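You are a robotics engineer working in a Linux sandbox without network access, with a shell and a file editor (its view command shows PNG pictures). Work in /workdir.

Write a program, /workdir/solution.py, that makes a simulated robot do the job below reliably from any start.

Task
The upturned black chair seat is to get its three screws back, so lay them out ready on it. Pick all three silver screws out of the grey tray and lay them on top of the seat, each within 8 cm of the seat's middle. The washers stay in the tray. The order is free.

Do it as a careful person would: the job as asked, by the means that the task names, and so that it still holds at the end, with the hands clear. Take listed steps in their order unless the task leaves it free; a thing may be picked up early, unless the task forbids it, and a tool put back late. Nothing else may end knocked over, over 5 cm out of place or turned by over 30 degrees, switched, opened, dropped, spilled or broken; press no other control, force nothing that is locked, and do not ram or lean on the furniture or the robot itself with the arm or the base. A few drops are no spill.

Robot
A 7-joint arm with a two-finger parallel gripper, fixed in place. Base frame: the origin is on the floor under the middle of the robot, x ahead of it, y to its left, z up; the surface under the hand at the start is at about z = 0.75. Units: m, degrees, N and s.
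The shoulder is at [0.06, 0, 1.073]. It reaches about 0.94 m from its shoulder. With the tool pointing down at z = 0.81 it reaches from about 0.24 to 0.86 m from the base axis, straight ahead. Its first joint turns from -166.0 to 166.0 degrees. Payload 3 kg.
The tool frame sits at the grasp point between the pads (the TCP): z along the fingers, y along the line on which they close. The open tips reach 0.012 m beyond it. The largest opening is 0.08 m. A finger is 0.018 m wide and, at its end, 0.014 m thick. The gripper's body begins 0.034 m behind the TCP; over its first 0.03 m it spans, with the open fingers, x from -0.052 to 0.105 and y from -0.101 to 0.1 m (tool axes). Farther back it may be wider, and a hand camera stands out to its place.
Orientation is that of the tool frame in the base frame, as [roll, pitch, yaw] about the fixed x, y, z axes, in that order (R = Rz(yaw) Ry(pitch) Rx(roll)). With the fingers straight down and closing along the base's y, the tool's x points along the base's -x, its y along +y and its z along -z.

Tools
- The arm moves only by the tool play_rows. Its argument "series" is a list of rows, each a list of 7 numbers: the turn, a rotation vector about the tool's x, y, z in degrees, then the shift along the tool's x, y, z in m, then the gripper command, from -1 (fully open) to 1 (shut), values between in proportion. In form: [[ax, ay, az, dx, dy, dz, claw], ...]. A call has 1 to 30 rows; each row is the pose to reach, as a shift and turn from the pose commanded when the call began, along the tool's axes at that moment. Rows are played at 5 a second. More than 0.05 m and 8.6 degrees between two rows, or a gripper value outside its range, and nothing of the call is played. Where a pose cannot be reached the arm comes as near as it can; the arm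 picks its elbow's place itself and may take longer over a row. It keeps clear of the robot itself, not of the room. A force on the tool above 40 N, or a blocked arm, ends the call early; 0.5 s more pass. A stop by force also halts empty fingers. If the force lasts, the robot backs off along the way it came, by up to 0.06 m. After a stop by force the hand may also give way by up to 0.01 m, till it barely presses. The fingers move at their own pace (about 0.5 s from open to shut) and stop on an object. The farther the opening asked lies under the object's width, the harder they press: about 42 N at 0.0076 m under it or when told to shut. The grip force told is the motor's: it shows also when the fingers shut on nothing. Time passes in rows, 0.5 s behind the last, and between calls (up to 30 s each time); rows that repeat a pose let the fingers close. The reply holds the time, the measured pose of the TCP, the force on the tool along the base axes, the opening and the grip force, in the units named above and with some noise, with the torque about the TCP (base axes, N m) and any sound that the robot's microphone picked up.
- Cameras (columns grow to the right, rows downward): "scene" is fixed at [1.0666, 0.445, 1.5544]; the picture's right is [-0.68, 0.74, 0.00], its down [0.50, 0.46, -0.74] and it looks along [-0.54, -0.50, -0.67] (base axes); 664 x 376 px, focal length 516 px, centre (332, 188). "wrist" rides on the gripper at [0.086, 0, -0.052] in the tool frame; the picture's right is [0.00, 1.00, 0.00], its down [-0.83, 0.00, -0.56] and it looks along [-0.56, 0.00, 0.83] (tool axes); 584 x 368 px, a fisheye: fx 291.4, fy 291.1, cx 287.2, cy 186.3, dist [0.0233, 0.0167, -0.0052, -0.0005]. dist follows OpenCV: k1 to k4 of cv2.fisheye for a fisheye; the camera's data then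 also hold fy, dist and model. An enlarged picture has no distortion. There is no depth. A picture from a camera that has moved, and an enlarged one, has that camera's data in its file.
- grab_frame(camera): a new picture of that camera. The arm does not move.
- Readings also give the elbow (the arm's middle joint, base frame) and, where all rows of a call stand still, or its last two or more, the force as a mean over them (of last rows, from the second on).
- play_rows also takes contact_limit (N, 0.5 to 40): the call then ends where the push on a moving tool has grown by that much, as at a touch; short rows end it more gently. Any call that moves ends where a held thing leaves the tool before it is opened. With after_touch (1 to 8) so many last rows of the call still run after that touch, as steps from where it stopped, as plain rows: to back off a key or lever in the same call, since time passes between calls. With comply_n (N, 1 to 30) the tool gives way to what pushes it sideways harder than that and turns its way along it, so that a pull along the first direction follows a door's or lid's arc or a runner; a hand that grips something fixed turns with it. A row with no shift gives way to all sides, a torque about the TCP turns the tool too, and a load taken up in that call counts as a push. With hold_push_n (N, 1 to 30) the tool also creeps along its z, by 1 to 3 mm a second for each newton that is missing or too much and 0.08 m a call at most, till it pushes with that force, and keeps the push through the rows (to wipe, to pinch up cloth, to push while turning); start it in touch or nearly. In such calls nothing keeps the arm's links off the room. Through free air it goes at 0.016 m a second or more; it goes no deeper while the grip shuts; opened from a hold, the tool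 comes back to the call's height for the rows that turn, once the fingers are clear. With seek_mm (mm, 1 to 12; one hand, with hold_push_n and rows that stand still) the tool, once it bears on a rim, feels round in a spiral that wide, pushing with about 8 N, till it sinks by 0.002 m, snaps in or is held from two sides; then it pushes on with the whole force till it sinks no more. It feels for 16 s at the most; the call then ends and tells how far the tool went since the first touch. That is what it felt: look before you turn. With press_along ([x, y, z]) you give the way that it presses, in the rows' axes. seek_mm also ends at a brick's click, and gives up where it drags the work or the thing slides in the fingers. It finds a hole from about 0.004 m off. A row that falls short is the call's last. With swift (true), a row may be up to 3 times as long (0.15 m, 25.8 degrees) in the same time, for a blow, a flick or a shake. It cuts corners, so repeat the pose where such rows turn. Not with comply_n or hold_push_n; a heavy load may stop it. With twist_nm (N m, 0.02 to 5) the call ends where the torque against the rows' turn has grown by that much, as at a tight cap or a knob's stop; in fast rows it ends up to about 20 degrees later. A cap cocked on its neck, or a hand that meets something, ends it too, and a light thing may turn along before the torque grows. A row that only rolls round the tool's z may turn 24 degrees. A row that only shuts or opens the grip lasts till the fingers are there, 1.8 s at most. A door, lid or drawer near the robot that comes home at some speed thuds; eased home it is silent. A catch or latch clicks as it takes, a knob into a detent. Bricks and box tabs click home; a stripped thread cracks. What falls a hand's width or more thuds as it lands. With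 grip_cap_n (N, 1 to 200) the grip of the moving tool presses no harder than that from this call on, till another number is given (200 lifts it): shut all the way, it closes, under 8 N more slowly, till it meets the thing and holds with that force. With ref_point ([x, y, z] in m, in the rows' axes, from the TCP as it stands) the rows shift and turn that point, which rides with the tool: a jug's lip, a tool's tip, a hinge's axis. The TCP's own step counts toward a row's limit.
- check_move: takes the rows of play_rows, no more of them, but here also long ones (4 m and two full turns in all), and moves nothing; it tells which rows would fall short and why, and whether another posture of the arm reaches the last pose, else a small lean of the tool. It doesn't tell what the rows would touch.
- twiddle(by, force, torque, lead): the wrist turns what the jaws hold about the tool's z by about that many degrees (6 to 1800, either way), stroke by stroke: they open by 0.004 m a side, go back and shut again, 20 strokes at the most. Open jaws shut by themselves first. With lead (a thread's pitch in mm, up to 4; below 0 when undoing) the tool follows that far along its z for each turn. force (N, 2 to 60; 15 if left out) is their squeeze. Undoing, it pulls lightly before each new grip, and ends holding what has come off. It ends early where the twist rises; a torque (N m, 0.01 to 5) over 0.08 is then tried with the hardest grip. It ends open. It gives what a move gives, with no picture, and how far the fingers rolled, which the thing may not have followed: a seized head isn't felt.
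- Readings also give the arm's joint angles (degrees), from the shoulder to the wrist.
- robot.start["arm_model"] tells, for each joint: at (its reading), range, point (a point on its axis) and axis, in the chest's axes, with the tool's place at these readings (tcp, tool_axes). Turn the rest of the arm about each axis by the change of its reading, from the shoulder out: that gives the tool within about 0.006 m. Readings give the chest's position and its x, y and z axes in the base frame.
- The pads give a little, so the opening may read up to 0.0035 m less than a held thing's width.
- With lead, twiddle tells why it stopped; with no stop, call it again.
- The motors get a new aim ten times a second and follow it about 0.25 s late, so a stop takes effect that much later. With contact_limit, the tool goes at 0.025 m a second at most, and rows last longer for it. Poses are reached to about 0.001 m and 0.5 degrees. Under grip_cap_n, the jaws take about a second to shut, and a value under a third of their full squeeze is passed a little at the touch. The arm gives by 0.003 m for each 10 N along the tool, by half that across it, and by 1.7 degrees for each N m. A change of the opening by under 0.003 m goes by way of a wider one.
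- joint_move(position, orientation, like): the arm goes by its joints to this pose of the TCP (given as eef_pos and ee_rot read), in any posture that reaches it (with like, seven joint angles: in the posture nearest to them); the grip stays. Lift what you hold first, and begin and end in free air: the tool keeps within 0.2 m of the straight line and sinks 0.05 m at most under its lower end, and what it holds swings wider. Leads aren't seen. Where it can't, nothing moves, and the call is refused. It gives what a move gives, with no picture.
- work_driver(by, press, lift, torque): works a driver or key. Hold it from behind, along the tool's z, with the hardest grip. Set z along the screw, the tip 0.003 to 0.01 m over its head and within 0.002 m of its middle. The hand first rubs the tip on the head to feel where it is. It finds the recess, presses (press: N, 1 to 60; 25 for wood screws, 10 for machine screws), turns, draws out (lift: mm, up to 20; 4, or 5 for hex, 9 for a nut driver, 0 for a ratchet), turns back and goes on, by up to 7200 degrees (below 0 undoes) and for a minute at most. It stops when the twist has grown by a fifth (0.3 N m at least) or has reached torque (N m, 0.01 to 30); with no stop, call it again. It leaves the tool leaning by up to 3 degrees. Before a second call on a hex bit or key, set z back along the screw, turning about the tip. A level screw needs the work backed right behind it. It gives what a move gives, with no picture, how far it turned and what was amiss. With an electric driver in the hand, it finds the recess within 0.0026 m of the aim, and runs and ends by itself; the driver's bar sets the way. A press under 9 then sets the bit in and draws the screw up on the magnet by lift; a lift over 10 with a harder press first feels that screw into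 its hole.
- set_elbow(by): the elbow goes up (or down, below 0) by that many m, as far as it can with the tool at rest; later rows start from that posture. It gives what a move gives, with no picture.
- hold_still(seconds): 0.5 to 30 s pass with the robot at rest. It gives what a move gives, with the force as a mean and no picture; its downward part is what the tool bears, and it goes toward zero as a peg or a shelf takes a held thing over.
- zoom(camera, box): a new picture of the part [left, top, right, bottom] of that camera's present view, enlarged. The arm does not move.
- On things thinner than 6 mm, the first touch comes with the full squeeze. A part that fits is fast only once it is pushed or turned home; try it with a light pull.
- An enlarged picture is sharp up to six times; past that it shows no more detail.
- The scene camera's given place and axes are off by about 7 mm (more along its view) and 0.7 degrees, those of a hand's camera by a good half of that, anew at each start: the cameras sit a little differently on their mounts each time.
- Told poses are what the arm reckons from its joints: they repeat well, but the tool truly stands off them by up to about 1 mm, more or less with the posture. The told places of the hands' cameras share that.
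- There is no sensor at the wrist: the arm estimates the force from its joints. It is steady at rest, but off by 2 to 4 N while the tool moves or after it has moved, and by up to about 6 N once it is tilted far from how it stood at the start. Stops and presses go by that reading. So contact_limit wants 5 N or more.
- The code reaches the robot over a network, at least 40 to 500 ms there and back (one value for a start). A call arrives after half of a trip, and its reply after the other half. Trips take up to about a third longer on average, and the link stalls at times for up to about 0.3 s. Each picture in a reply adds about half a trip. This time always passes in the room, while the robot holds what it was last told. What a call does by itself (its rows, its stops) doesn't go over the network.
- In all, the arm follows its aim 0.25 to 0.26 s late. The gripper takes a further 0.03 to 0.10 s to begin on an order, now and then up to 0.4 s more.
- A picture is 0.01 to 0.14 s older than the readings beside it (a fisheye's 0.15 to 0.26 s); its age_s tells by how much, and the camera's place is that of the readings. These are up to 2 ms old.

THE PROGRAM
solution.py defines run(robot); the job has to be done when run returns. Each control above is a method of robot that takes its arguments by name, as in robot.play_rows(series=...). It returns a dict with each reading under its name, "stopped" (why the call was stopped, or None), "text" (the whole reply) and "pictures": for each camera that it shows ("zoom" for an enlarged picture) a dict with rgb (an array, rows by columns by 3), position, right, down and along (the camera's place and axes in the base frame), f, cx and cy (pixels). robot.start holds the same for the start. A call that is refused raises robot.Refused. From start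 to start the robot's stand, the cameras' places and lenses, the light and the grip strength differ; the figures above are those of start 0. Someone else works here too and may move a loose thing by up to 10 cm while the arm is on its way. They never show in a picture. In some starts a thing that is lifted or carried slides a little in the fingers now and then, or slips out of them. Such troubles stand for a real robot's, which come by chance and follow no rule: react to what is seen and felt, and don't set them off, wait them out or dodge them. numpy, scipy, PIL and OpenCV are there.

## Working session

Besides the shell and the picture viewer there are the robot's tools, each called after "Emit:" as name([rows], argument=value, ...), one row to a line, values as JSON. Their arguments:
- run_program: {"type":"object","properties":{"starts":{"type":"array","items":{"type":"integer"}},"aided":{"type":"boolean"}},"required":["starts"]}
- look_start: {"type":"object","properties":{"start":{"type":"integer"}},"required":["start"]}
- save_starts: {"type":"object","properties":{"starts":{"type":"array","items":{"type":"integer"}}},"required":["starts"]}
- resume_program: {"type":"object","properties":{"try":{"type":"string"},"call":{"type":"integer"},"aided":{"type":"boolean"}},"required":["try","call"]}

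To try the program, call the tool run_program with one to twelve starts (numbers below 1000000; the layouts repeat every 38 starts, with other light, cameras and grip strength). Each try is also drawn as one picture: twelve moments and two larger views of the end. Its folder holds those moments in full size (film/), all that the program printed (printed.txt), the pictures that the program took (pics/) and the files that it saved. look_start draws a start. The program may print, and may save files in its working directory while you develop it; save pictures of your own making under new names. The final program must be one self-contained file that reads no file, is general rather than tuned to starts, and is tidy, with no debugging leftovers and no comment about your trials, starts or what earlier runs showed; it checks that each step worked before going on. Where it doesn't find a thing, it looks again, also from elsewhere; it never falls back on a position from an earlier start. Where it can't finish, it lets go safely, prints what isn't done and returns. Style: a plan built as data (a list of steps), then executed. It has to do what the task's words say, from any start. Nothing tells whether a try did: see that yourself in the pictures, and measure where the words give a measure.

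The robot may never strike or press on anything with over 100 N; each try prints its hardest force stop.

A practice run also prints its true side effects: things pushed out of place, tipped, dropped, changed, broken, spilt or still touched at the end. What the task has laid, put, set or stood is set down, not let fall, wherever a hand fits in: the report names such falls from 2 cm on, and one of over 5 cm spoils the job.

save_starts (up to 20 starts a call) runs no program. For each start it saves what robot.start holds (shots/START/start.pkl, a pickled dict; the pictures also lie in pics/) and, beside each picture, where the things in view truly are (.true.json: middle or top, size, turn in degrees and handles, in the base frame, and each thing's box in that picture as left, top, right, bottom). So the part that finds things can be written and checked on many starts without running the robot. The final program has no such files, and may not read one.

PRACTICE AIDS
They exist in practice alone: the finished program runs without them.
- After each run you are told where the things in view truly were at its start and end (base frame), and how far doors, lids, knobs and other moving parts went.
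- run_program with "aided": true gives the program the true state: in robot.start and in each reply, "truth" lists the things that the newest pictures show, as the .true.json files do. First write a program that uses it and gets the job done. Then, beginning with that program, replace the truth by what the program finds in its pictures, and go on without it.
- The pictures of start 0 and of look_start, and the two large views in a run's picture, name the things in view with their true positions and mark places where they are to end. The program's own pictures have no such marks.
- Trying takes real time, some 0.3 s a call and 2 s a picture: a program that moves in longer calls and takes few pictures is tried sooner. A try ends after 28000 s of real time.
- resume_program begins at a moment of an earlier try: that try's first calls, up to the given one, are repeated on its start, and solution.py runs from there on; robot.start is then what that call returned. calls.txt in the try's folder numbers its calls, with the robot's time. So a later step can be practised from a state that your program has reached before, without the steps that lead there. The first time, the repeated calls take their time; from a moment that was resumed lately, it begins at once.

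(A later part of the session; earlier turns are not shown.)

View /workdir/v/scene_0.png

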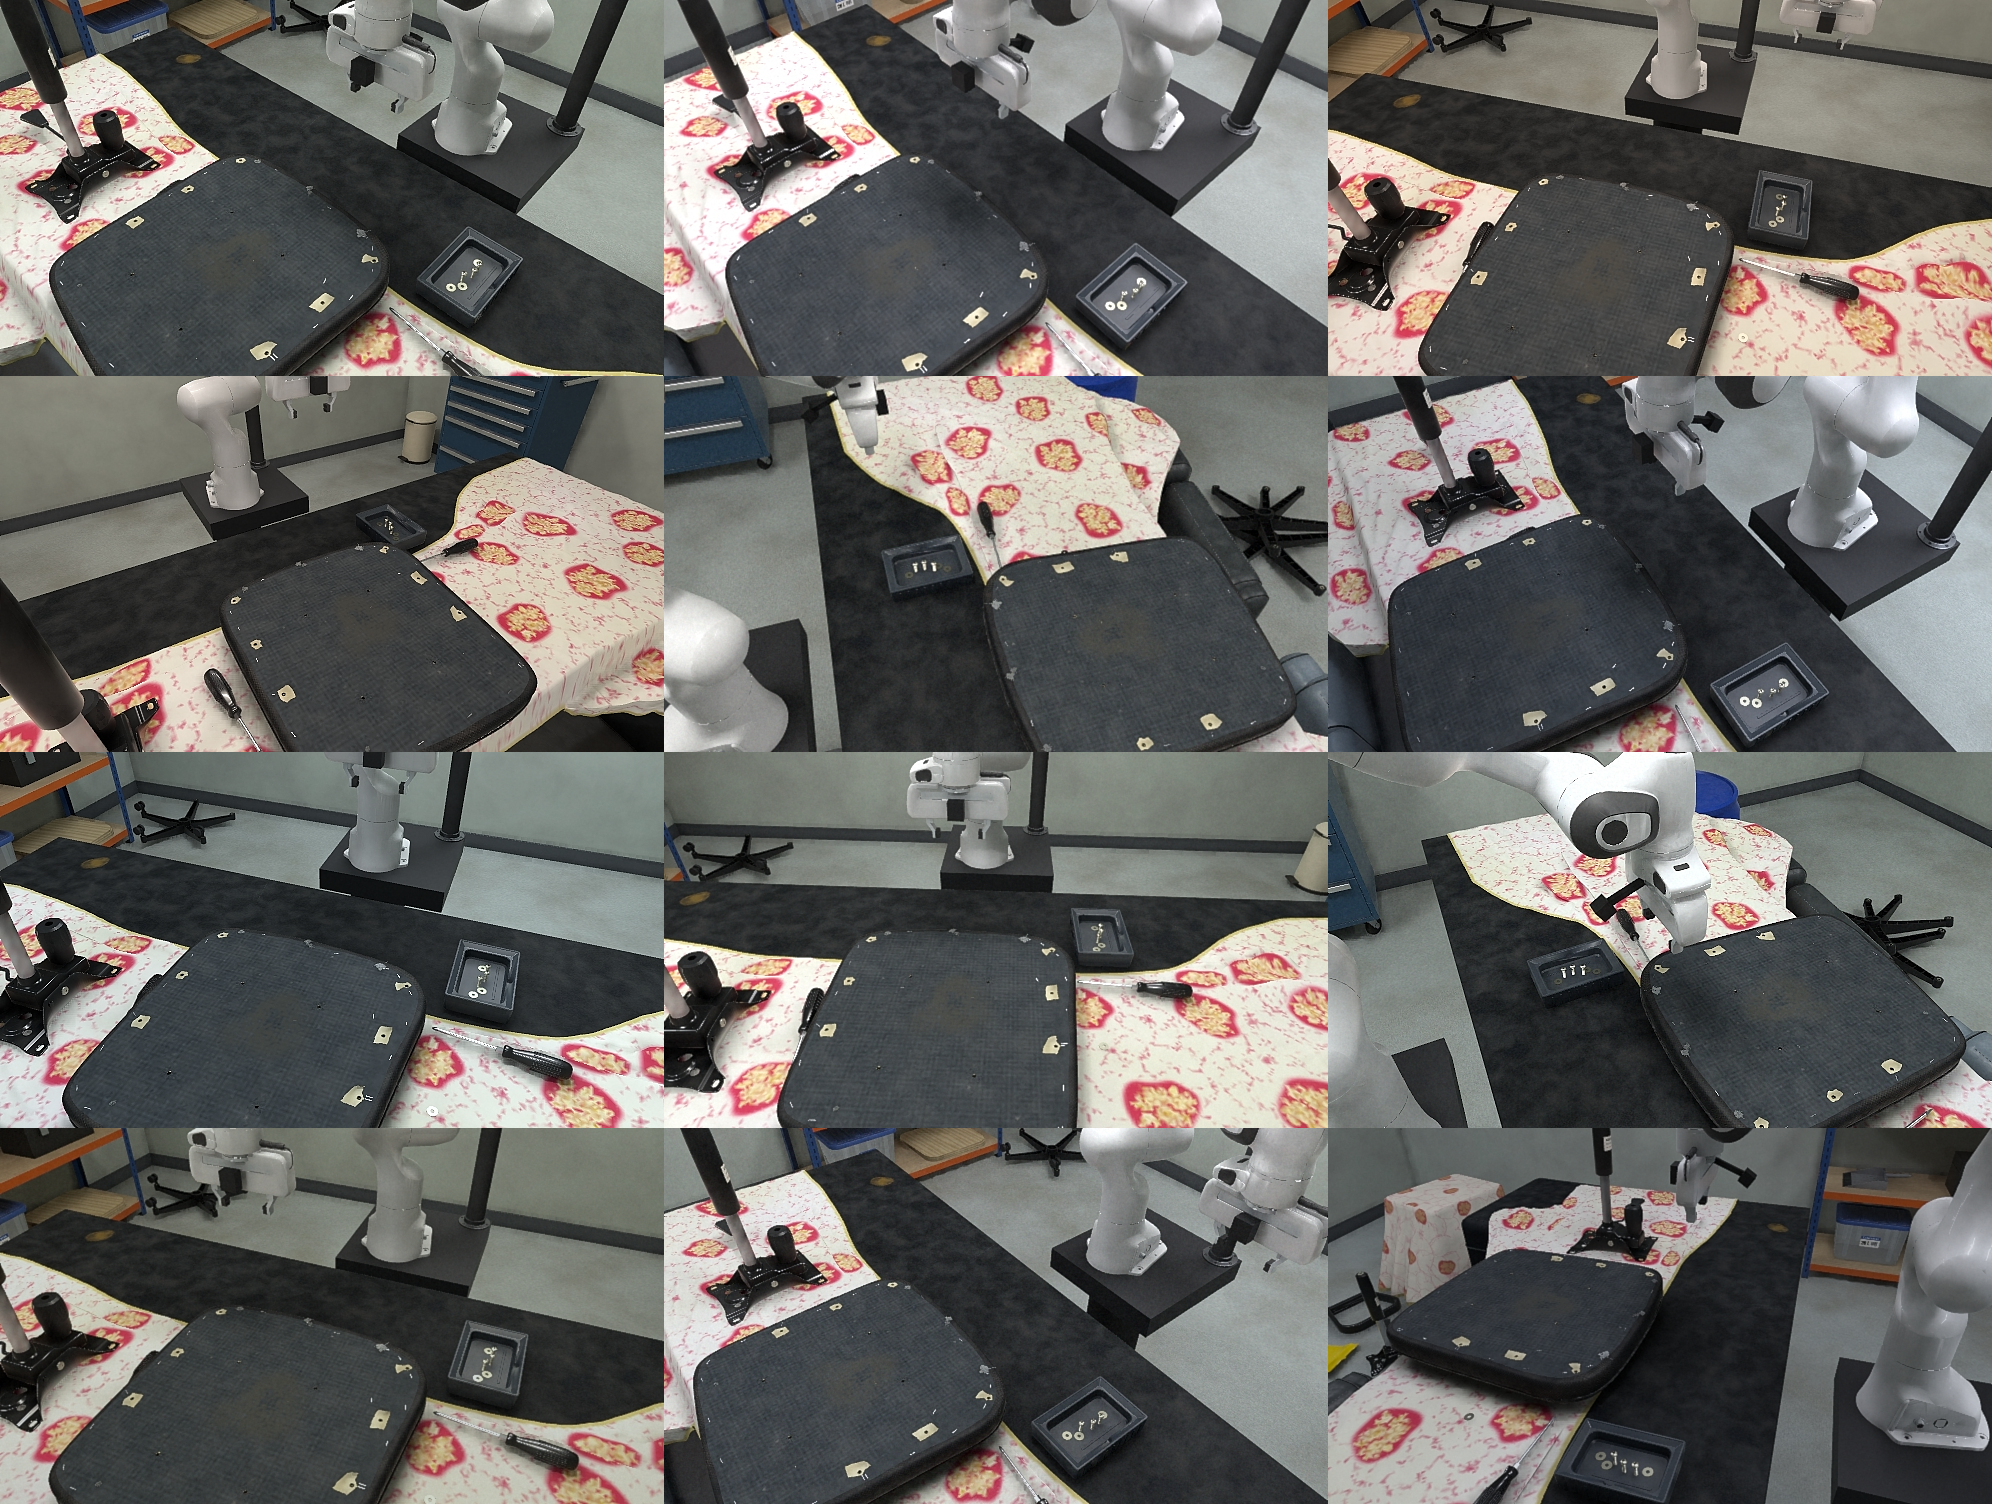

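View /workdir/v/wrist_0.png

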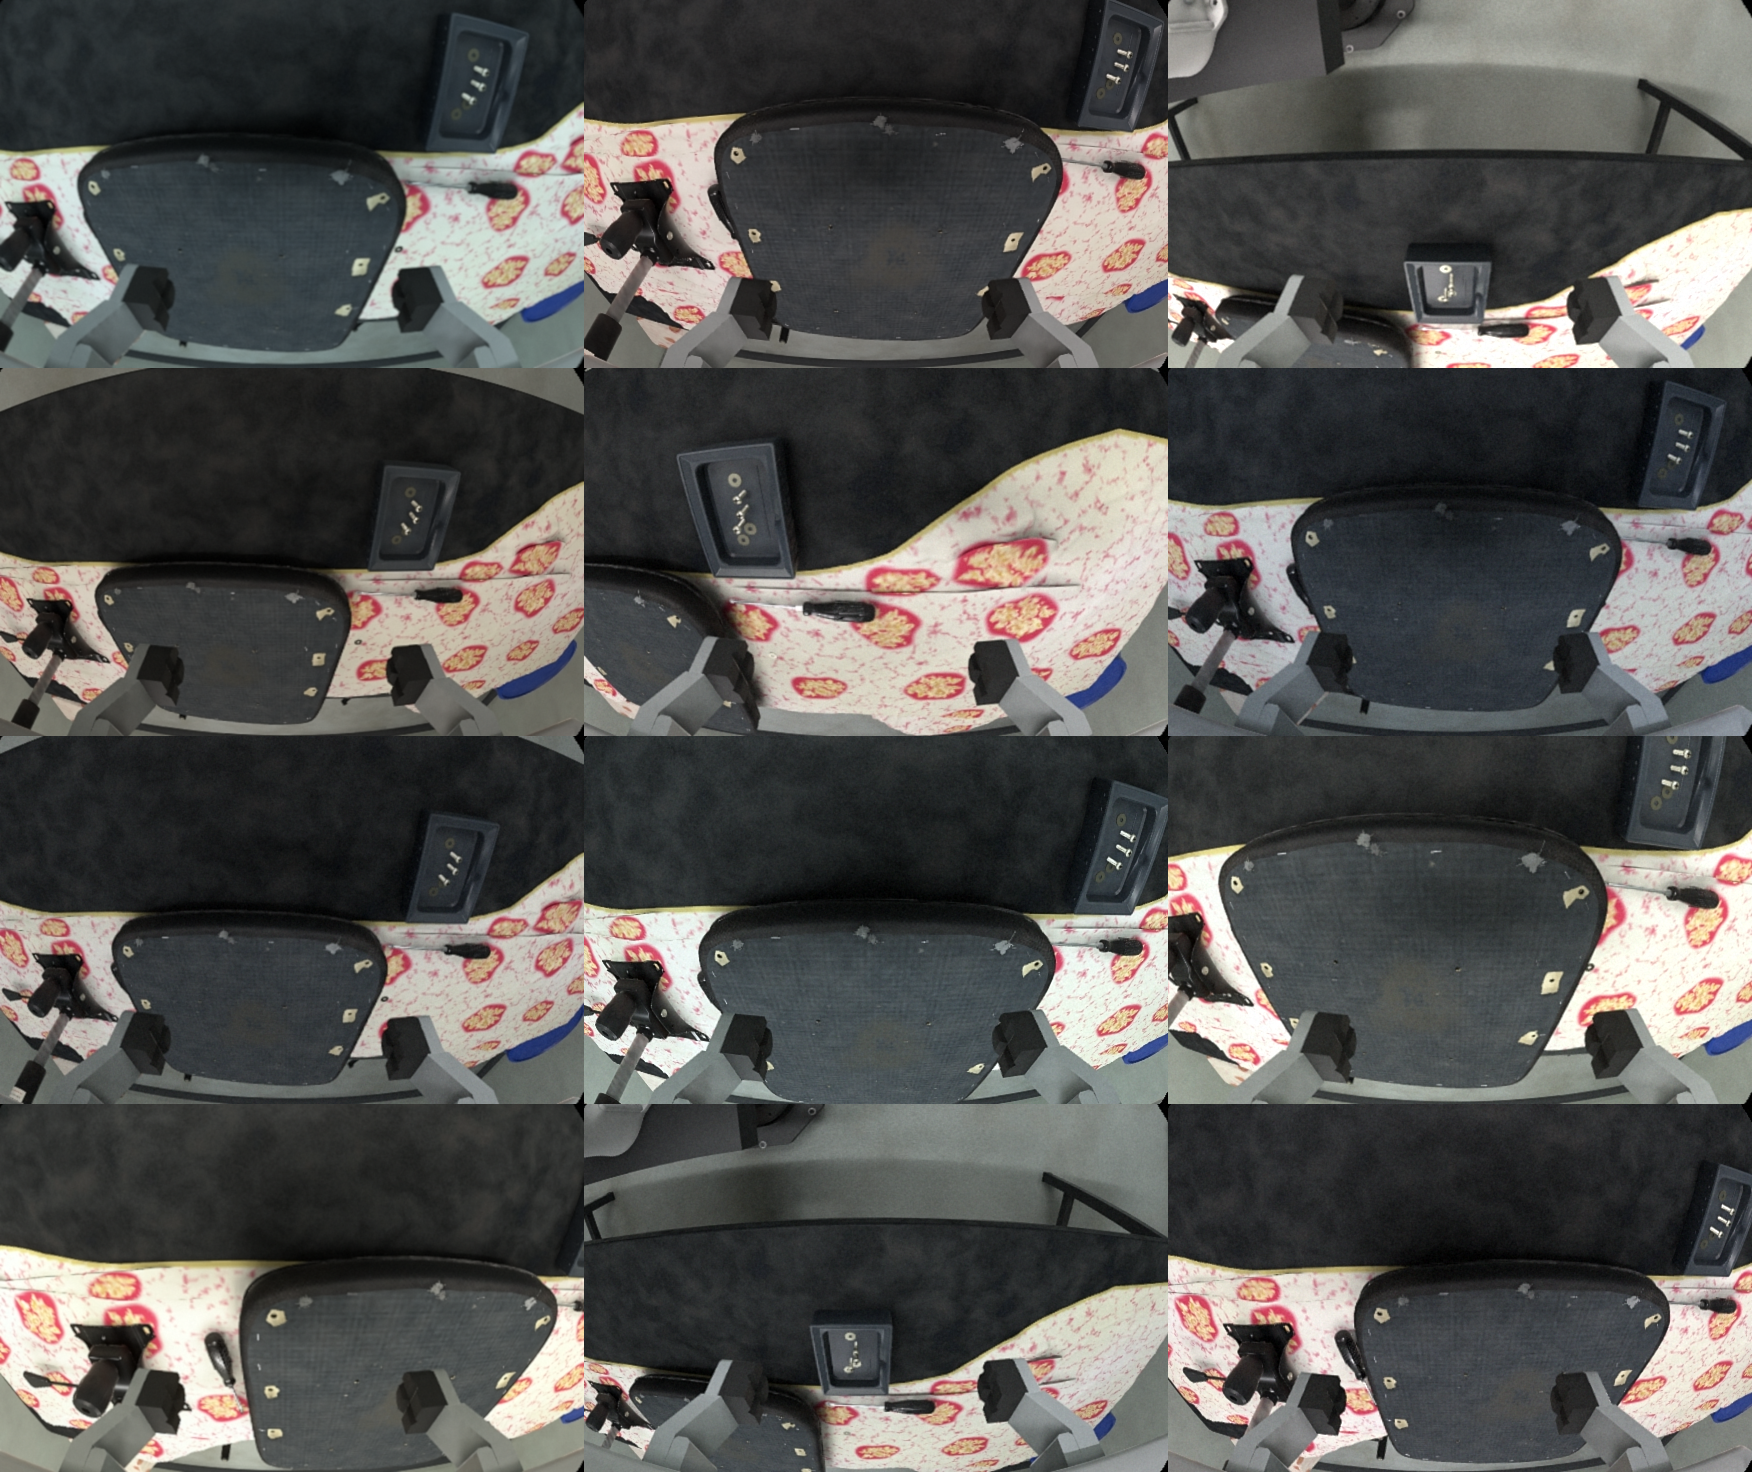

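```bash
cd /workdir; cat > tab.py <<'E'
import pickle, json, numpy as np
names={}
for s in range(38):
    d=pickle.load(open(f'shots/{s}/start.pkl','rb'))
    T=json.load(open(f'shots/{s}/pics/000_scene.true.json'))['things']
    W=json.load(open(f'shots/{s}/pics/000_wrist.true.json'))['things']
    A=T+W
    g=lambda n:[t for t in A if t['name']==n]
    c=g('chair seat centre'); tr=g('screw tray'); sc=sorted(set(tuple(t['centre']) for t in g('screw')))
    print(s,np.round(d['eef_pos'],2),np.round(d['ee_rot']),round(d['chest position'][2],3),np.round(d['pictures']['scene']['position'],2),c[0]['top'] if c else None,(tr[0]['centre'],tr[0]['yaw']) if tr else None, sc[:1],len(sc))
    for t in A: names.setdefault(t['name'],t)
for k,v in names.items(): print(v)
E
python3 tab.py
```

```text
0 [0.46 0.   1.06] [180.   0. 180.] 1.073 [1.07 0.44 1.55] [0.793, -0.083, 0.83] ([0.45, 0.25, 0.77], -90.0) [(0.425, 0.255, 0.775)] 3
1 [ 0.51 -0.04  1.07] [-180.    0. -180.] 1.073 [0.96 0.49 1.63] [0.793, -0.033, 0.83] None [(0.425, 0.305, 0.775)] 3
2 [0.18 0.36 1.01] [ 180.    0. -180.] 1.073 [1.24 0.27 1.57] [0.843, 0.017, 0.83] ([0.5, 0.35, 0.77], -90.0) [(0.475, 0.355, 0.775)] 3
3 [0.4  0.11 1.11] [180.   0. 180.] 1.073 [ 1.23 -0.35  1.4 ] [0.843, -0.033, 0.83] ([0.5, 0.3, 0.77], -90.0) [(0.475, 0.305, 0.775)] 3
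4 [0.38 0.41 1.03] [ 180.    0. -180.] 1.073 [ 0.39 -0.49  1.64] [0.793, -0.083, 0.83] ([0.45, 0.25, 0.77], -90.0) [(0.425, 0.255, 0.775)] 3
5 [ 0.48 -0.03  1.07] [180.   0. 180.] 1.073 [0.84 0.57 1.64] [0.793, -0.033, 0.83] ([0.45, 0.3, 0.77], -90.0) [(0.425, 0.305, 0.775)] 3
6 [0.43 0.09 1.11] [180.   0. 180.] 1.073 [1.31 0.33 1.45] [0.843, 0.017, 0.83] ([0.5, 0.35, 0.77], -90.0) [(0.475, 0.355, 0.775)] 3
7 [ 0.49 -0.03  1.02] [-180.    0.  180.] 1.073 [1.37 0.08 1.41] [0.843, -0.033, 0.83] ([0.5, 0.3, 0.77], -90.0) [(0.475, 0.305, 0.775)] 3
8 [ 0.53 -0.    1.04] [ 180.    0. -180.] 1.073 [ 0.25 -0.56  1.53] [0.793, -0.083, 0.83] ([0.45, 0.25, 0.77], -90.0) [(0.425, 0.255, 0.775)] 3
9 [ 0.46 -0.19  1.01] [-180.    0.  180.] 1.073 [1.23 0.3  1.45] [0.793, -0.033, 0.83] None [(0.425, 0.305, 0.775)] 3
10 [0.21 0.38 1.06] [-180.    0. -180.] 1.073 [0.97 0.68 1.58] [0.843, 0.017, 0.83] ([0.5, 0.35, 0.77], -90.0) [(0.475, 0.355, 0.775)] 3
11 [ 0.49 -0.12  1.05] [180.   0. 180.] 1.073 [0.28 0.78 1.41] [0.843, -0.033, 0.83] None [(0.475, 0.305, 0.775)] 3
12 [0.39 0.12 1.04] [-180.    0.  180.] 1.073 [0.68 0.68 1.55] [0.793, -0.083, 0.83] ([0.45, 0.25, 0.77], -90.0) [(0.425, 0.255, 0.775)] 3
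13 [0.36 0.43 1.05] [ 180.    0. -180.] 1.073 [ 1.3  -0.15  1.41] [0.793, -0.033, 0.83] ([0.45, 0.3, 0.77], -90.0) [(0.425, 0.305, 0.775)] 3
14 [ 0.51 -0.12  1.03] [180.   0. 180.] 1.073 [1.2  0.38 1.54] [0.843, 0.017, 0.83] None [(0.475, 0.355, 0.775)] 3
15 [ 0.52 -0.1   1.11] [-180.    0.  180.] 1.073 [1.21 0.55 1.41] [0.843, -0.033, 0.83] None [(0.475, 0.305, 0.775)] 3
16 [ 0.46 -0.11  1.04] [180.   0. 180.] 1.073 [ 0.64 -0.68  1.39] [0.793, -0.033, 0.83] None [(0.425, 0.305, 0.775)] 3
17 [0.42 0.09 1.07] [ 180.    0. -180.] 1.073 [0.33 0.71 1.56] [0.843, 0.017, 0.83] ([0.5, 0.35, 0.77], -90.0) [(0.475, 0.355, 0.775)] 3
18 [0.4  0.16 1.12] [180.   0. 180.] 1.073 [0.63 0.75 1.55] [0.843, -0.033, 0.83] ([0.5, 0.3, 0.77], -90.0) [(0.475, 0.305, 0.775)] 3
19 [0.49 0.02 1.02] [180.   0. 180.] 1.073 [1.08 0.44 1.57] [0.793, -0.033, 0.83] ([0.45, 0.3, 0.77], -90.0) [(0.425, 0.305, 0.775)] 3
20 [0.43 0.19 1.01] [-180.   -0.  180.] 1.073 [0.75 0.66 1.66] [0.843, 0.017, 0.83] ([0.5, 0.35, 0.77], -90.0) [(0.475, 0.355, 0.775)] 3
21 [0.39 0.28 1.05] [180.   0. 180.] 1.073 [0.65 0.87 1.38] [0.843, -0.033, 0.83] ([0.5, 0.3, 0.77], -90.0) [(0.475, 0.305, 0.775)] 3
22 [0.41 0.21 1.05] [ 180.    0. -180.] 1.073 [0.68 0.89 1.41] [0.843, 0.017, 0.83] ([0.5, 0.35, 0.77], -90.0) [(0.475, 0.355, 0.775)] 3
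23 [0.38 0.41 1.05] [-180.    0. -180.] 1.073 [1.41 0.1  1.39] [0.843, -0.033, 0.83] ([0.5, 0.3, 0.77], -90.0) [(0.475, 0.305, 0.775)] 3
24 [0.46 0.25 1.1 ] [ 180.    0. -180.] 1.073 [ 0.84 -0.42  1.6 ] [0.843, 0.017, 0.83] ([0.5, 0.35, 0.77], -90.0) [(0.475, 0.355, 0.775)] 3
25 [0.53 0.16 1.02] [-180.   -0. -180.] 1.073 [0.96 0.65 1.55] [0.843, -0.033, 0.83] ([0.5, 0.3, 0.77], -90.0) [(0.475, 0.305, 0.775)] 3
26 [0.43 0.23 1.02] [180.   0. 180.] 1.073 [ 0.93 -0.41  1.56] [0.843, 0.017, 0.83] ([0.5, 0.35, 0.77], -90.0) [(0.475, 0.355, 0.775)] 3
27 [0.34 0.34 1.12] [-180.    0.  180.] 1.073 [1.07 0.5  1.61] [0.843, -0.033, 0.83] ([0.5, 0.3, 0.77], -90.0) [(0.475, 0.305, 0.775)] 3
28 [0.38 0.41 1.04] [ 180.    0. -180.] 1.073 [1.28 0.05 1.54] [0.843, 0.017, 0.83] ([0.5, 0.35, 0.77], -90.0) [(0.475, 0.355, 0.775)] 3
29 [0.56 0.04 1.05] [180.  -0. 180.] 1.073 [ 1.34 -0.01  1.44] [0.843, -0.033, 0.83] ([0.5, 0.3, 0.77], -90.0) [(0.475, 0.305, 0.775)] 3
30 [0.39 0.14 1.02] [-180.    0. -180.] 1.073 [1.14 0.54 1.5 ] [0.843, -0.033, 0.83] ([0.5, 0.3, 0.77], -90.0) [(0.475, 0.305, 0.775)] 3
31 [ 0.46 -0.16  1.1 ] [ 180.    0. -180.] 1.073 [1.25 0.5  1.38] [0.843, -0.033, 0.83] None [(0.475, 0.305, 0.775)] 3
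32 [0.5  0.21 1.05] [-180.    0.  180.] 1.073 [1.03 0.51 1.6 ] [0.843, -0.033, 0.83] ([0.5, 0.3, 0.77], -90.0) [(0.475, 0.305, 0.775)] 3
33 [ 0.49 -0.15  1.03] [ 180.   -0. -180.] 1.073 [0.95 0.75 1.42] [0.843, -0.033, 0.83] None [(0.475, 0.305, 0.775)] 3
34 [ 0.45 -0.1   1.06] [-180.    0.  180.] 1.073 [1.25 0.17 1.56] [0.843, -0.033, 0.83] None [(0.475, 0.305, 0.775)] 3
35 [0.48 0.18 1.05] [-180.    0.  180.] 1.073 [0.82 0.68 1.58] [0.843, -0.033, 0.83] ([0.5, 0.3, 0.77], -90.0) [(0.475, 0.305, 0.775)] 3
36 [0.33 0.45 1.05] [ 180.    0. -180.] 1.073 [1.54 0.03 1.81] [0.843, -0.033, 0.83] ([0.5, 0.3, 0.77], -90.0) [(0.475, 0.305, 0.775)] 3
37 [ 0.46 -0.16  1.04] [180.   0. 180.] 1.073 [ 1.26 -0.07  1.52] [0.843, -0.033, 0.83] None [(0.475, 0.305, 0.775)] 3
{'name': 'screw', 'centre': [0.425, 0.255, 0.775], 'size': [0.011, 0.011, 0.026], 'yaw': -90.0, 'tilt': 0, 'foot_top_z': [0.762, 0.788], 'box': [477, 261, 483, 272]}
{'name': 'chair seat centre', 'top': [0.793, -0.083, 0.83], 'size': [0.2, 0.26], 'yaw': -90.0}
{'name': 'washer', 'centre': [0.493, 0.239, 0.763], 'size': [0.018, 0.018, 0.002], 'yaw': -50.0, 'tilt': 0, 'foot_top_z': [0.762, 0.763], 'box': [446, 284, 456, 292]}
{'name': 'screw tray', 'centre': [0.45, 0.25, 0.77], 'size': [0.124, 0.18, 0.04], 'yaw': -90.0, 'tilt': 0, 'foot_top_z': [0.75, 0.79], 'box': [416, 227, 523, 328]}
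{'name': 'chair seat', 'centre': [0.778, -0.068, 0.79], 'size': [0.473, 0.519, 0.08], 'yaw': -90.0, 'tilt': 0, 'foot_top_z': [0.75, 0.83], 'box': [49, 153, 390, 376]}
{'name': 'flat screwdriver', 'centre': [0.768, -0.292, 0.764], 'size': [0.212, 0.033, 0.028], 'yaw': 6.0, 'tilt': 0, 'foot_top_z': [0.75, 0.778], 'handles': [[0.707, -0.299, 0.764]], 'box': [164, 173, 196, 194]}
{'name': 'cross-head screwdriver', 'centre': [0.616, 0.3, 0.764], 'size': [0.237, 0.033, 0.028], 'yaw': -95.0, 'tilt': 0, 'foot_top_z': [0.75, 0.778], 'handles': [[0.622, 0.373, 0.764]], 'box': [313, 125, 338, 192]}
{'name': 'tension knob', 'centre': [0.714, -0.489, 0.846], 'handles': [[0.714, -0.489, 0.862]], 'moves': 'turns', 'axis': [0.0, 0.0, -1.0], 'pivot': [0.714, -0.489, 0.8], 'now': 720.0, 'shut_open': [0.0, 2160.0], 'box': [31, 163, 72, 211]}
{'name': 'gas lift column', 'centre': [0.796, -0.484, 1.078], 'moves': 'slides', 'axis': [0.0, 0.0, 1.0], 'now': 0.1, 'shut_open': [0.0, 0.1], 'box': [0, 135, 6, 157]}
```

View /workdir/v/scene_12.png

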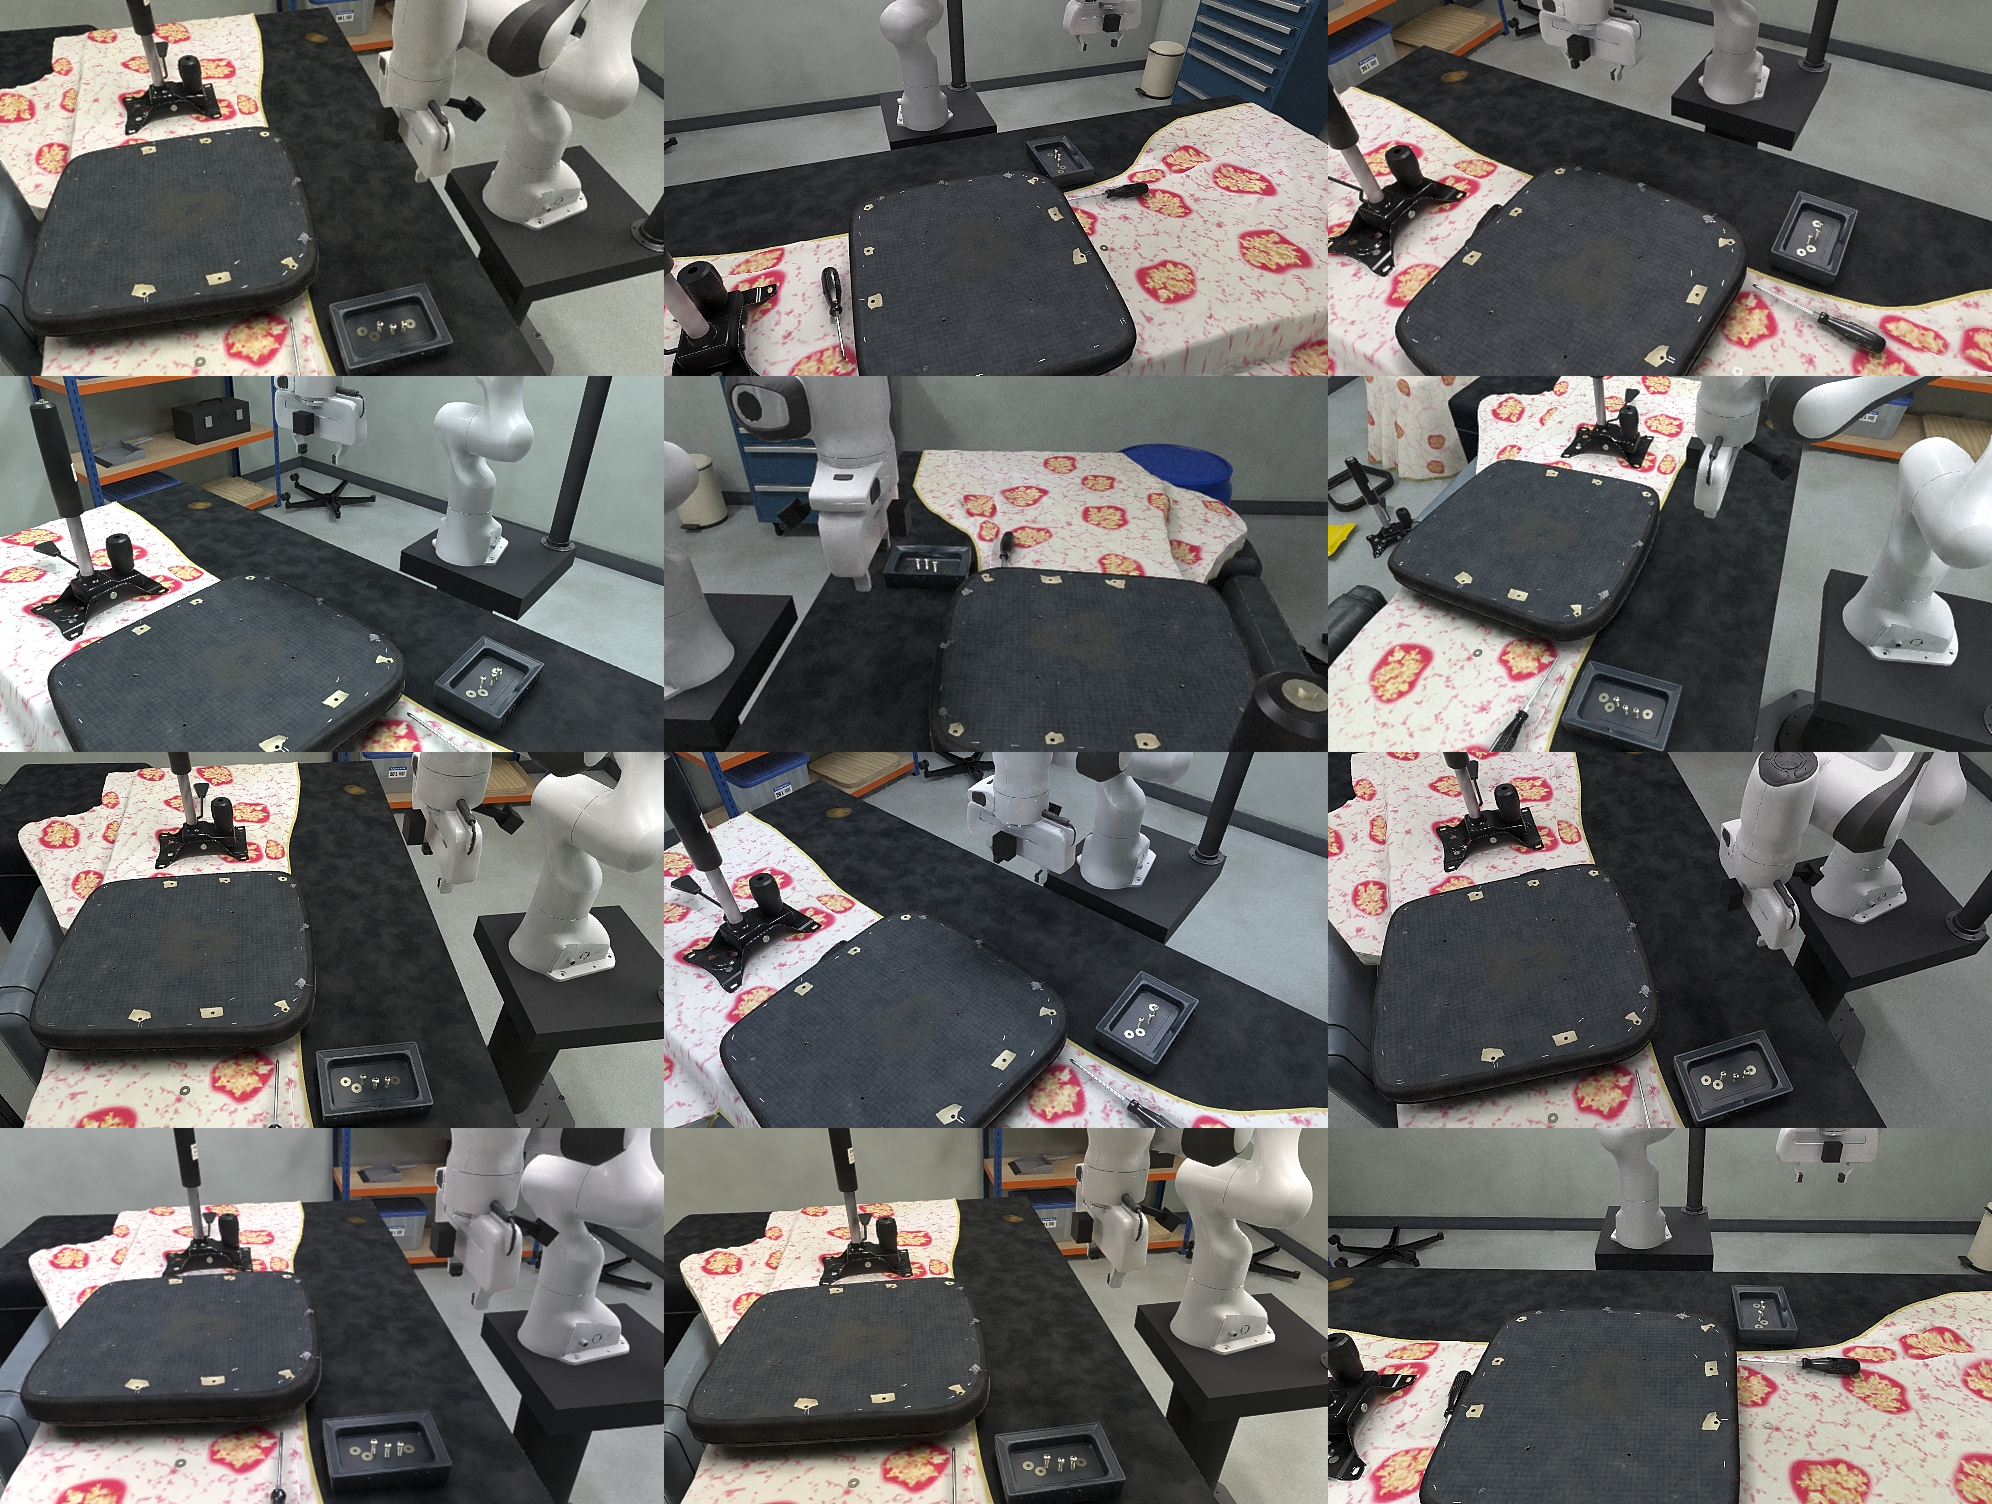

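View /workdir/v/scene_24.png

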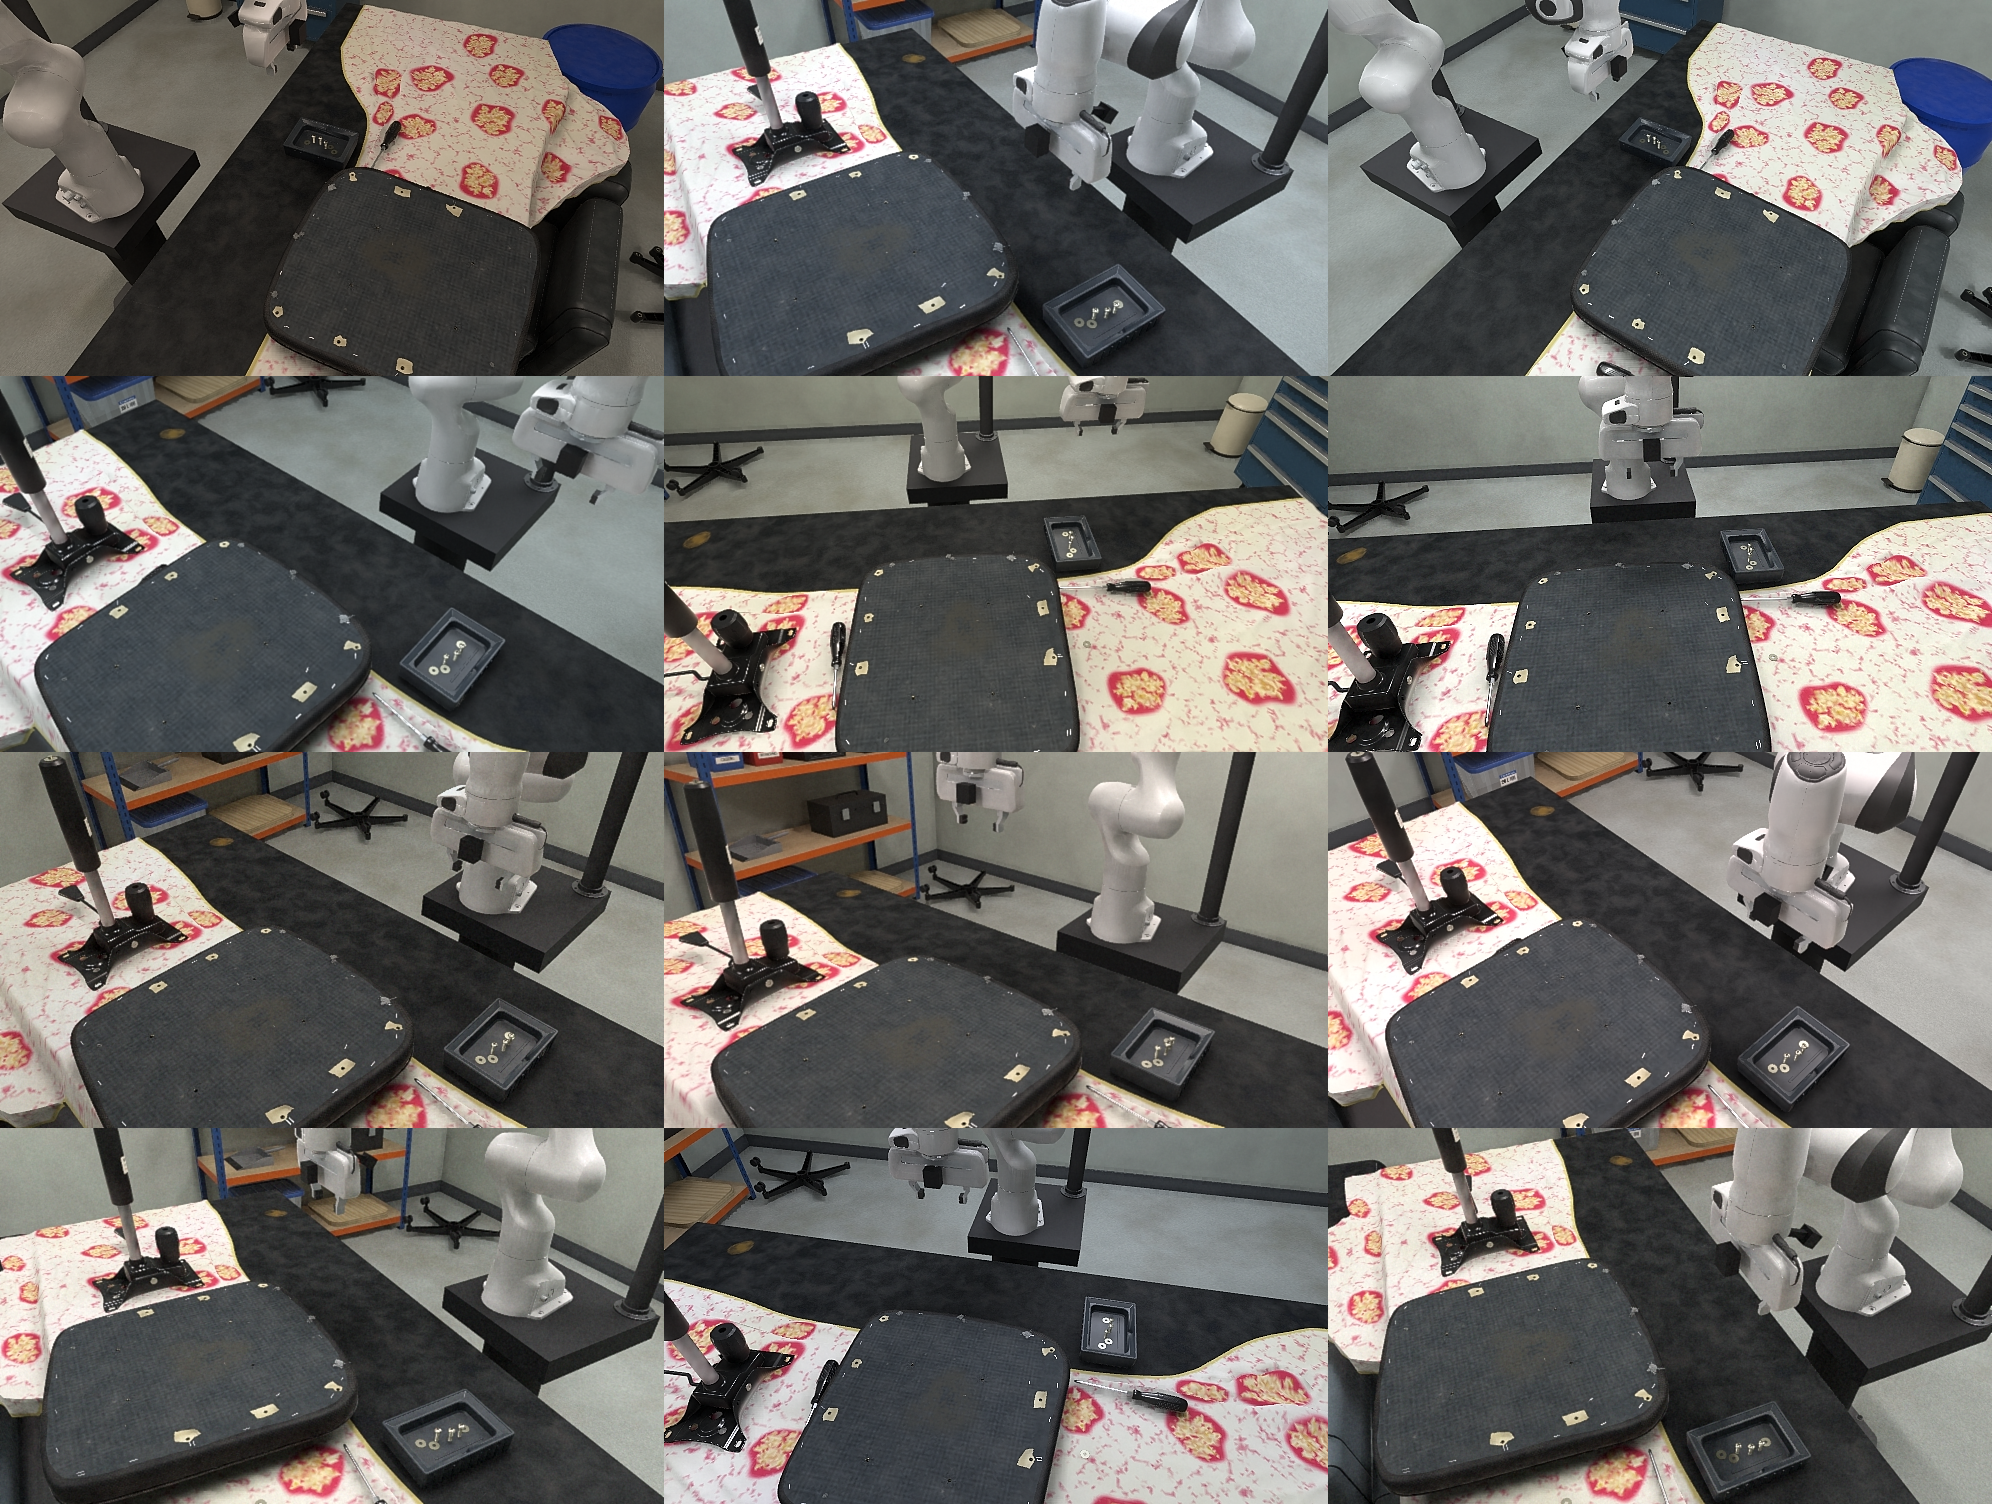

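```bash
cd /workdir; mkdir -p dev; cat > dev/base.py <<'E'
import pickle
import numpy as np, cv2
from scipy.spatial.transform import Rotation as Rot

def tool_rot(yaw=0.0, pitch=0.0):
    return (Rot.from_euler('z', yaw, degrees=True)*Rot.from_euler('xyz',[180,0,180],degrees=True)*Rot.from_euler('y',pitch,degrees=True)).as_matrix()
def claw(w): return float(np.clip(1-2*w/0.08,-1,1))
class Arm:
    def __init__(s, robot):
        s.r=robot; s.last=robot.start; s.claw=-1.0; s.log=[]
    @property
    def p(s): return np.array(s.last['eef_pos'])
    @property
    def R(s): return Rot.from_euler('xyz',s.last['ee_rot'],degrees=True).as_matrix()
    def move(s,p=None,R=None,w=None,step=0.04,hold=1,**k):
        p=s.p if p is None else np.array(p,float); R=s.R if R is None else R
        if w is not None: s.claw=claw(w)
        d=s.R.T@(p-s.p); rv=Rot.from_matrix(s.R.T@R).as_rotvec(degrees=True)
        n=int(max(1,np.ceil(np.linalg.norm(d)/step),np.ceil(np.linalg.norm(rv)/7)))
        rows=[[*(rv*i/n),*(d*i/n),s.claw] for i in range(1,n+1)]
        rows+= [rows[-1]]*hold
        s.last=s.r.play_rows(series=[[float(x) for x in r] for r in rows],**k)
        L=s.last
        print('move',np.round(p,4),'->',L['eef_pos'],L['ee_rot'],'F',L['wrist_force'],'w',L['width'],L['finger_force'],L['stopped'],list(L.get('pictures',{})),'t',L['clock'])
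        return s.last
    def snap(s,tag,cam='wrist',box=None):
        r=s.r.grab_frame(camera=cam) if box is None else s.r.zoom(camera=cam,box=[float(b) for b in box])
        s.log.append((tag,r,s.p,s.R,s.last['width']))
        return r
    def save(s): pickle.dump(s.log,open('log.pkl','wb'))
def project(pic,P):
    P=np.atleast_2d(P)-pic['position']
    c=P@np.array([pic['right'],pic['down'],pic['along']]).T
    if pic.get('model')=='fisheye':
        r=np.hypot(c[:,0],c[:,1]); th=np.arctan2(r,c[:,2]); k=pic['dist']
        td=th*(1+k[0]*th**2+k[1]*th**4+k[2]*th**6+k[3]*th**8)
        sc=td/np.maximum(r,1e-9)
        return np.c_[pic['cx']+pic['f']*c[:,0]*sc,pic['cy']+pic['fy']*c[:,1]*sc]
    return np.c_[pic['cx']+pic['f']*c[:,0]/c[:,2],pic['cy']+pic['f']*c[:,1]/c[:,2]]
def box_at(pic,P,half):
    u,v=project(pic,P)[0]
    return [u-half,v-half*0.63,u+half,v+half*0.63]
E
cat > dev/e1.py <<'E'
def run(robot):
    a=Arm(robot)
    T=robot.start['truth']
    print(T)
    th=T if isinstance(T,list) else T['things']
    sc=sorted({tuple(t['centre']) for t in th if t['name']=='screw'})
    seat=np.array([t['top'] for t in th if t['name']=='chair seat centre'][0])+[-0.018,0.01,0]
    s=np.array(sc[0]); mid=np.array(sc[1])
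    a.move(mid+[0.07,0,0.16],tool_rot())
    r=a.snap('over'); print(r['text']); pic=r['pictures']['wrist']
    r=a.snap('overz','wrist',box_at(pic,mid,80)); print(r['text']); print({k:(v if k!='rgb' else v.shape) for k,v in r['pictures']['zoom'].items()})
    a.snap('scenez','scene',box_at(robot.start['pictures']['scene'],mid,55))
    a.move(s+[0,0,0.06],tool_rot(),w=0.03)
    pic=a.snap('near')['pictures']['wrist']
    a.snap('nearz','wrist',box_at(pic,s+[0,0,0.02],100))
    a.move([s[0],s[1],0.788],tool_rot(),step=0.015)
    pic=a.snap('at')['pictures']['wrist']
    a.snap('atz','wrist',box_at(pic,a.p,80))
    a.move(w=0,hold=6,grip_cap_n=10)
    print(a.last['text'])
    a.snap('gripz','wrist',box_at(pic,a.p,80))
    a.move(a.p+[0,0,0.12],tool_rot())
    a.snap('liftz','wrist',box_at(pic,[s[0],s[1],0.788],80))
    a.move(seat+[0,0,0.08],tool_rot(0,-25))
    pic=a.snap('seat')['pictures']['wrist']
    a.snap('seatscene','scene')
    a.move(seat+[0,0,0.035],tool_rot(0,-25))
    a.move(seat+[0,0,0.012],tool_rot(0,-25),step=0.002,contact_limit=5)
    pic=a.snap('down')['pictures']['wrist']
    a.snap('downz','wrist',box_at(pic,a.p,80))
    a.snap('downscene','scene',box_at(robot.start['pictures']['scene'],a.p,80))
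    a.move(w=0.02,hold=4)
    a.snap('openz','wrist',box_at(pic,a.p,80))
    a.move(a.p+[0,0,0.08],tool_rot())
    r=a.snap('after'); print(r['truth'])
    robot.hold_still(seconds=5)
    r=a.snap('after2'); print(r['truth'])
    a.snap('afterz','wrist',box_at(r['pictures']['wrist'],seat,80))
    a.save()
E
cat dev/base.py dev/e1.py > solution.py
```

```text
(no output)
```

Emit:
run_program(starts=[0], aided=true)

```text
start 0: the program crashed; ended at 3 s after 3 calls; force stops 0; side effects: none; picture: runs/004_start0/film.png
truly, at the start (base frame, m): screw middle [0.425, 0.255, 0.775], turned -90.0 degrees; chair seat centre top [0.793, -0.083, 0.83], turned -90.0 degrees; screw middle [0.445, 0.255, 0.775], turned -90.0 degrees; screw middle [0.465, 0.245, 0.775], turned -90.0 degrees; washer middle [0.493, 0.239, 0.763], turned -50.0 degrees; screw tray middle [0.45, 0.25, 0.77], turned -90.0 degrees; washer middle [0.408, 0.246, 0.763], turned -30.0 degrees; washer middle [0.476, 0.253, 0.763], turned -70.0 degrees; chair seat middle [0.778, -0.068, 0.79], turned -90.0 degrees
truly, at the end (base frame, m): screw middle [0.425, 0.255, 0.775], turned -90.0 degrees; chair seat centre top [0.793, -0.083, 0.83], turned -90.0 degrees; screw middle [0.445, 0.255, 0.775], turned -90.0 degrees; screw middle [0.465, 0.245, 0.775], turned -90.0 degrees; washer middle [0.493, 0.239, 0.763], turned -50.0 degrees; washer middle [0.476, 0.253, 0.763], turned -70.0 degrees; screw tray middle [0.45, 0.25, 0.77], turned -90.0 degrees; washer middle [0.408, 0.246, 0.763], turned -30.0 degrees; cross-head screwdriver middle [0.616, 0.3, 0.764], turned -95.0 degrees; washer middle [0.767, 0.217, 0.751], turned -90.0 degrees; chair seat middle [0.778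, -0.068, 0.79], turned -90.0 degrees
[{'name': 'screw', 'centre': [0.425, 0.255, 0.775], 'size': [0.011, 0.011, 0.026], 'yaw': -90.0, 'tilt': 0, 'foot_top_z': [0.762, 0.788]}, {'name': 'chair seat centre', 'top': [0.793, -0.083, 0.83], 'size': [0.2, 0.26], 'yaw': -90.0}, {'name': 'screw', 'centre': [0.445, 0.255, 0.775], 'size': [0.011, 0.011, 0.026], 'yaw': -90.0, 'tilt': 0, 'foot_top_z': [0.762, 0.788]}, {'name': 'screw', 'centre': [0.465, 0.245, 0.775], 'size': [0.011, 0.011, 0.026], 'yaw': -90.0, 'tilt': 0, 'foot_top_z': [0.762, 0.788]}, {'name': 'washer', 'centre': [0.493, 0.239, 0.763], 'size': [0.018, 0.018, 0.002], 'yaw': -50.0, 'tilt': 0, 'foot_top_z': [0.762, 0.763]}, {'name': 'screw tray', 'centre': [0.45, 0.25, 0.77], 'size': [0.124, 0.18, 0.04], 'yaw': -90.0, 'tilt': 0, 'foot_top_z': [0.75, 0.79]}, {'name': 'washer', 'centre': [0.408, 0.246, 0.763], 'size': [0.018, 0.018, 0.002], 'yaw': -30.0, 'tilt': 0, 'foot_top_z': [0.762, 0.763]}, {'name': 'washer', 'centre': [0.476, 0.253, 0.763], 'size': [0.018, 0.018, 0.002], 'yaw': -70.0, 'tilt': 0, 'foot_top_z': [0.762, 0.763]}, {'name': 'chair seat', 'centre': [0.778, -0.068, 0.79], 'size': [0.473, 0.519, 0.08], 'yaw': -90.0, 'tilt': 0, 'foot_top_z': [0.75, 0.83]}]
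move [0.515 0.255 0.935] -> [0.5144, 0.255, 0.9343] [180.0, -0.1, -179.9] F [0.8, -1.0, 1.4] w 0.0801 0.1 None [] t 2.4
taken
Traceback (most recent call last):
  File "solution.py", line 53, in run
    r=a.snap('overz','wrist',box_at(pic,mid,80)); print(r['text']); print({k:(v if k!='rgb' else v.shape) for k,v in r['pictures']['zoom'].items()})
  File "solution.py", line 27, in snap
    r=s.r.grab_frame(camera=cam) if box is None else s.r.zoom(camera=cam,box=[float(b) for b in box])
                                                     ~~~~~~~~^^^^^^^^^^^^^^^^^^^^^^^^^^^^^^^^^^^^^^^^
Refused: -14.277463385751211 is not a number from 0 to 368
```

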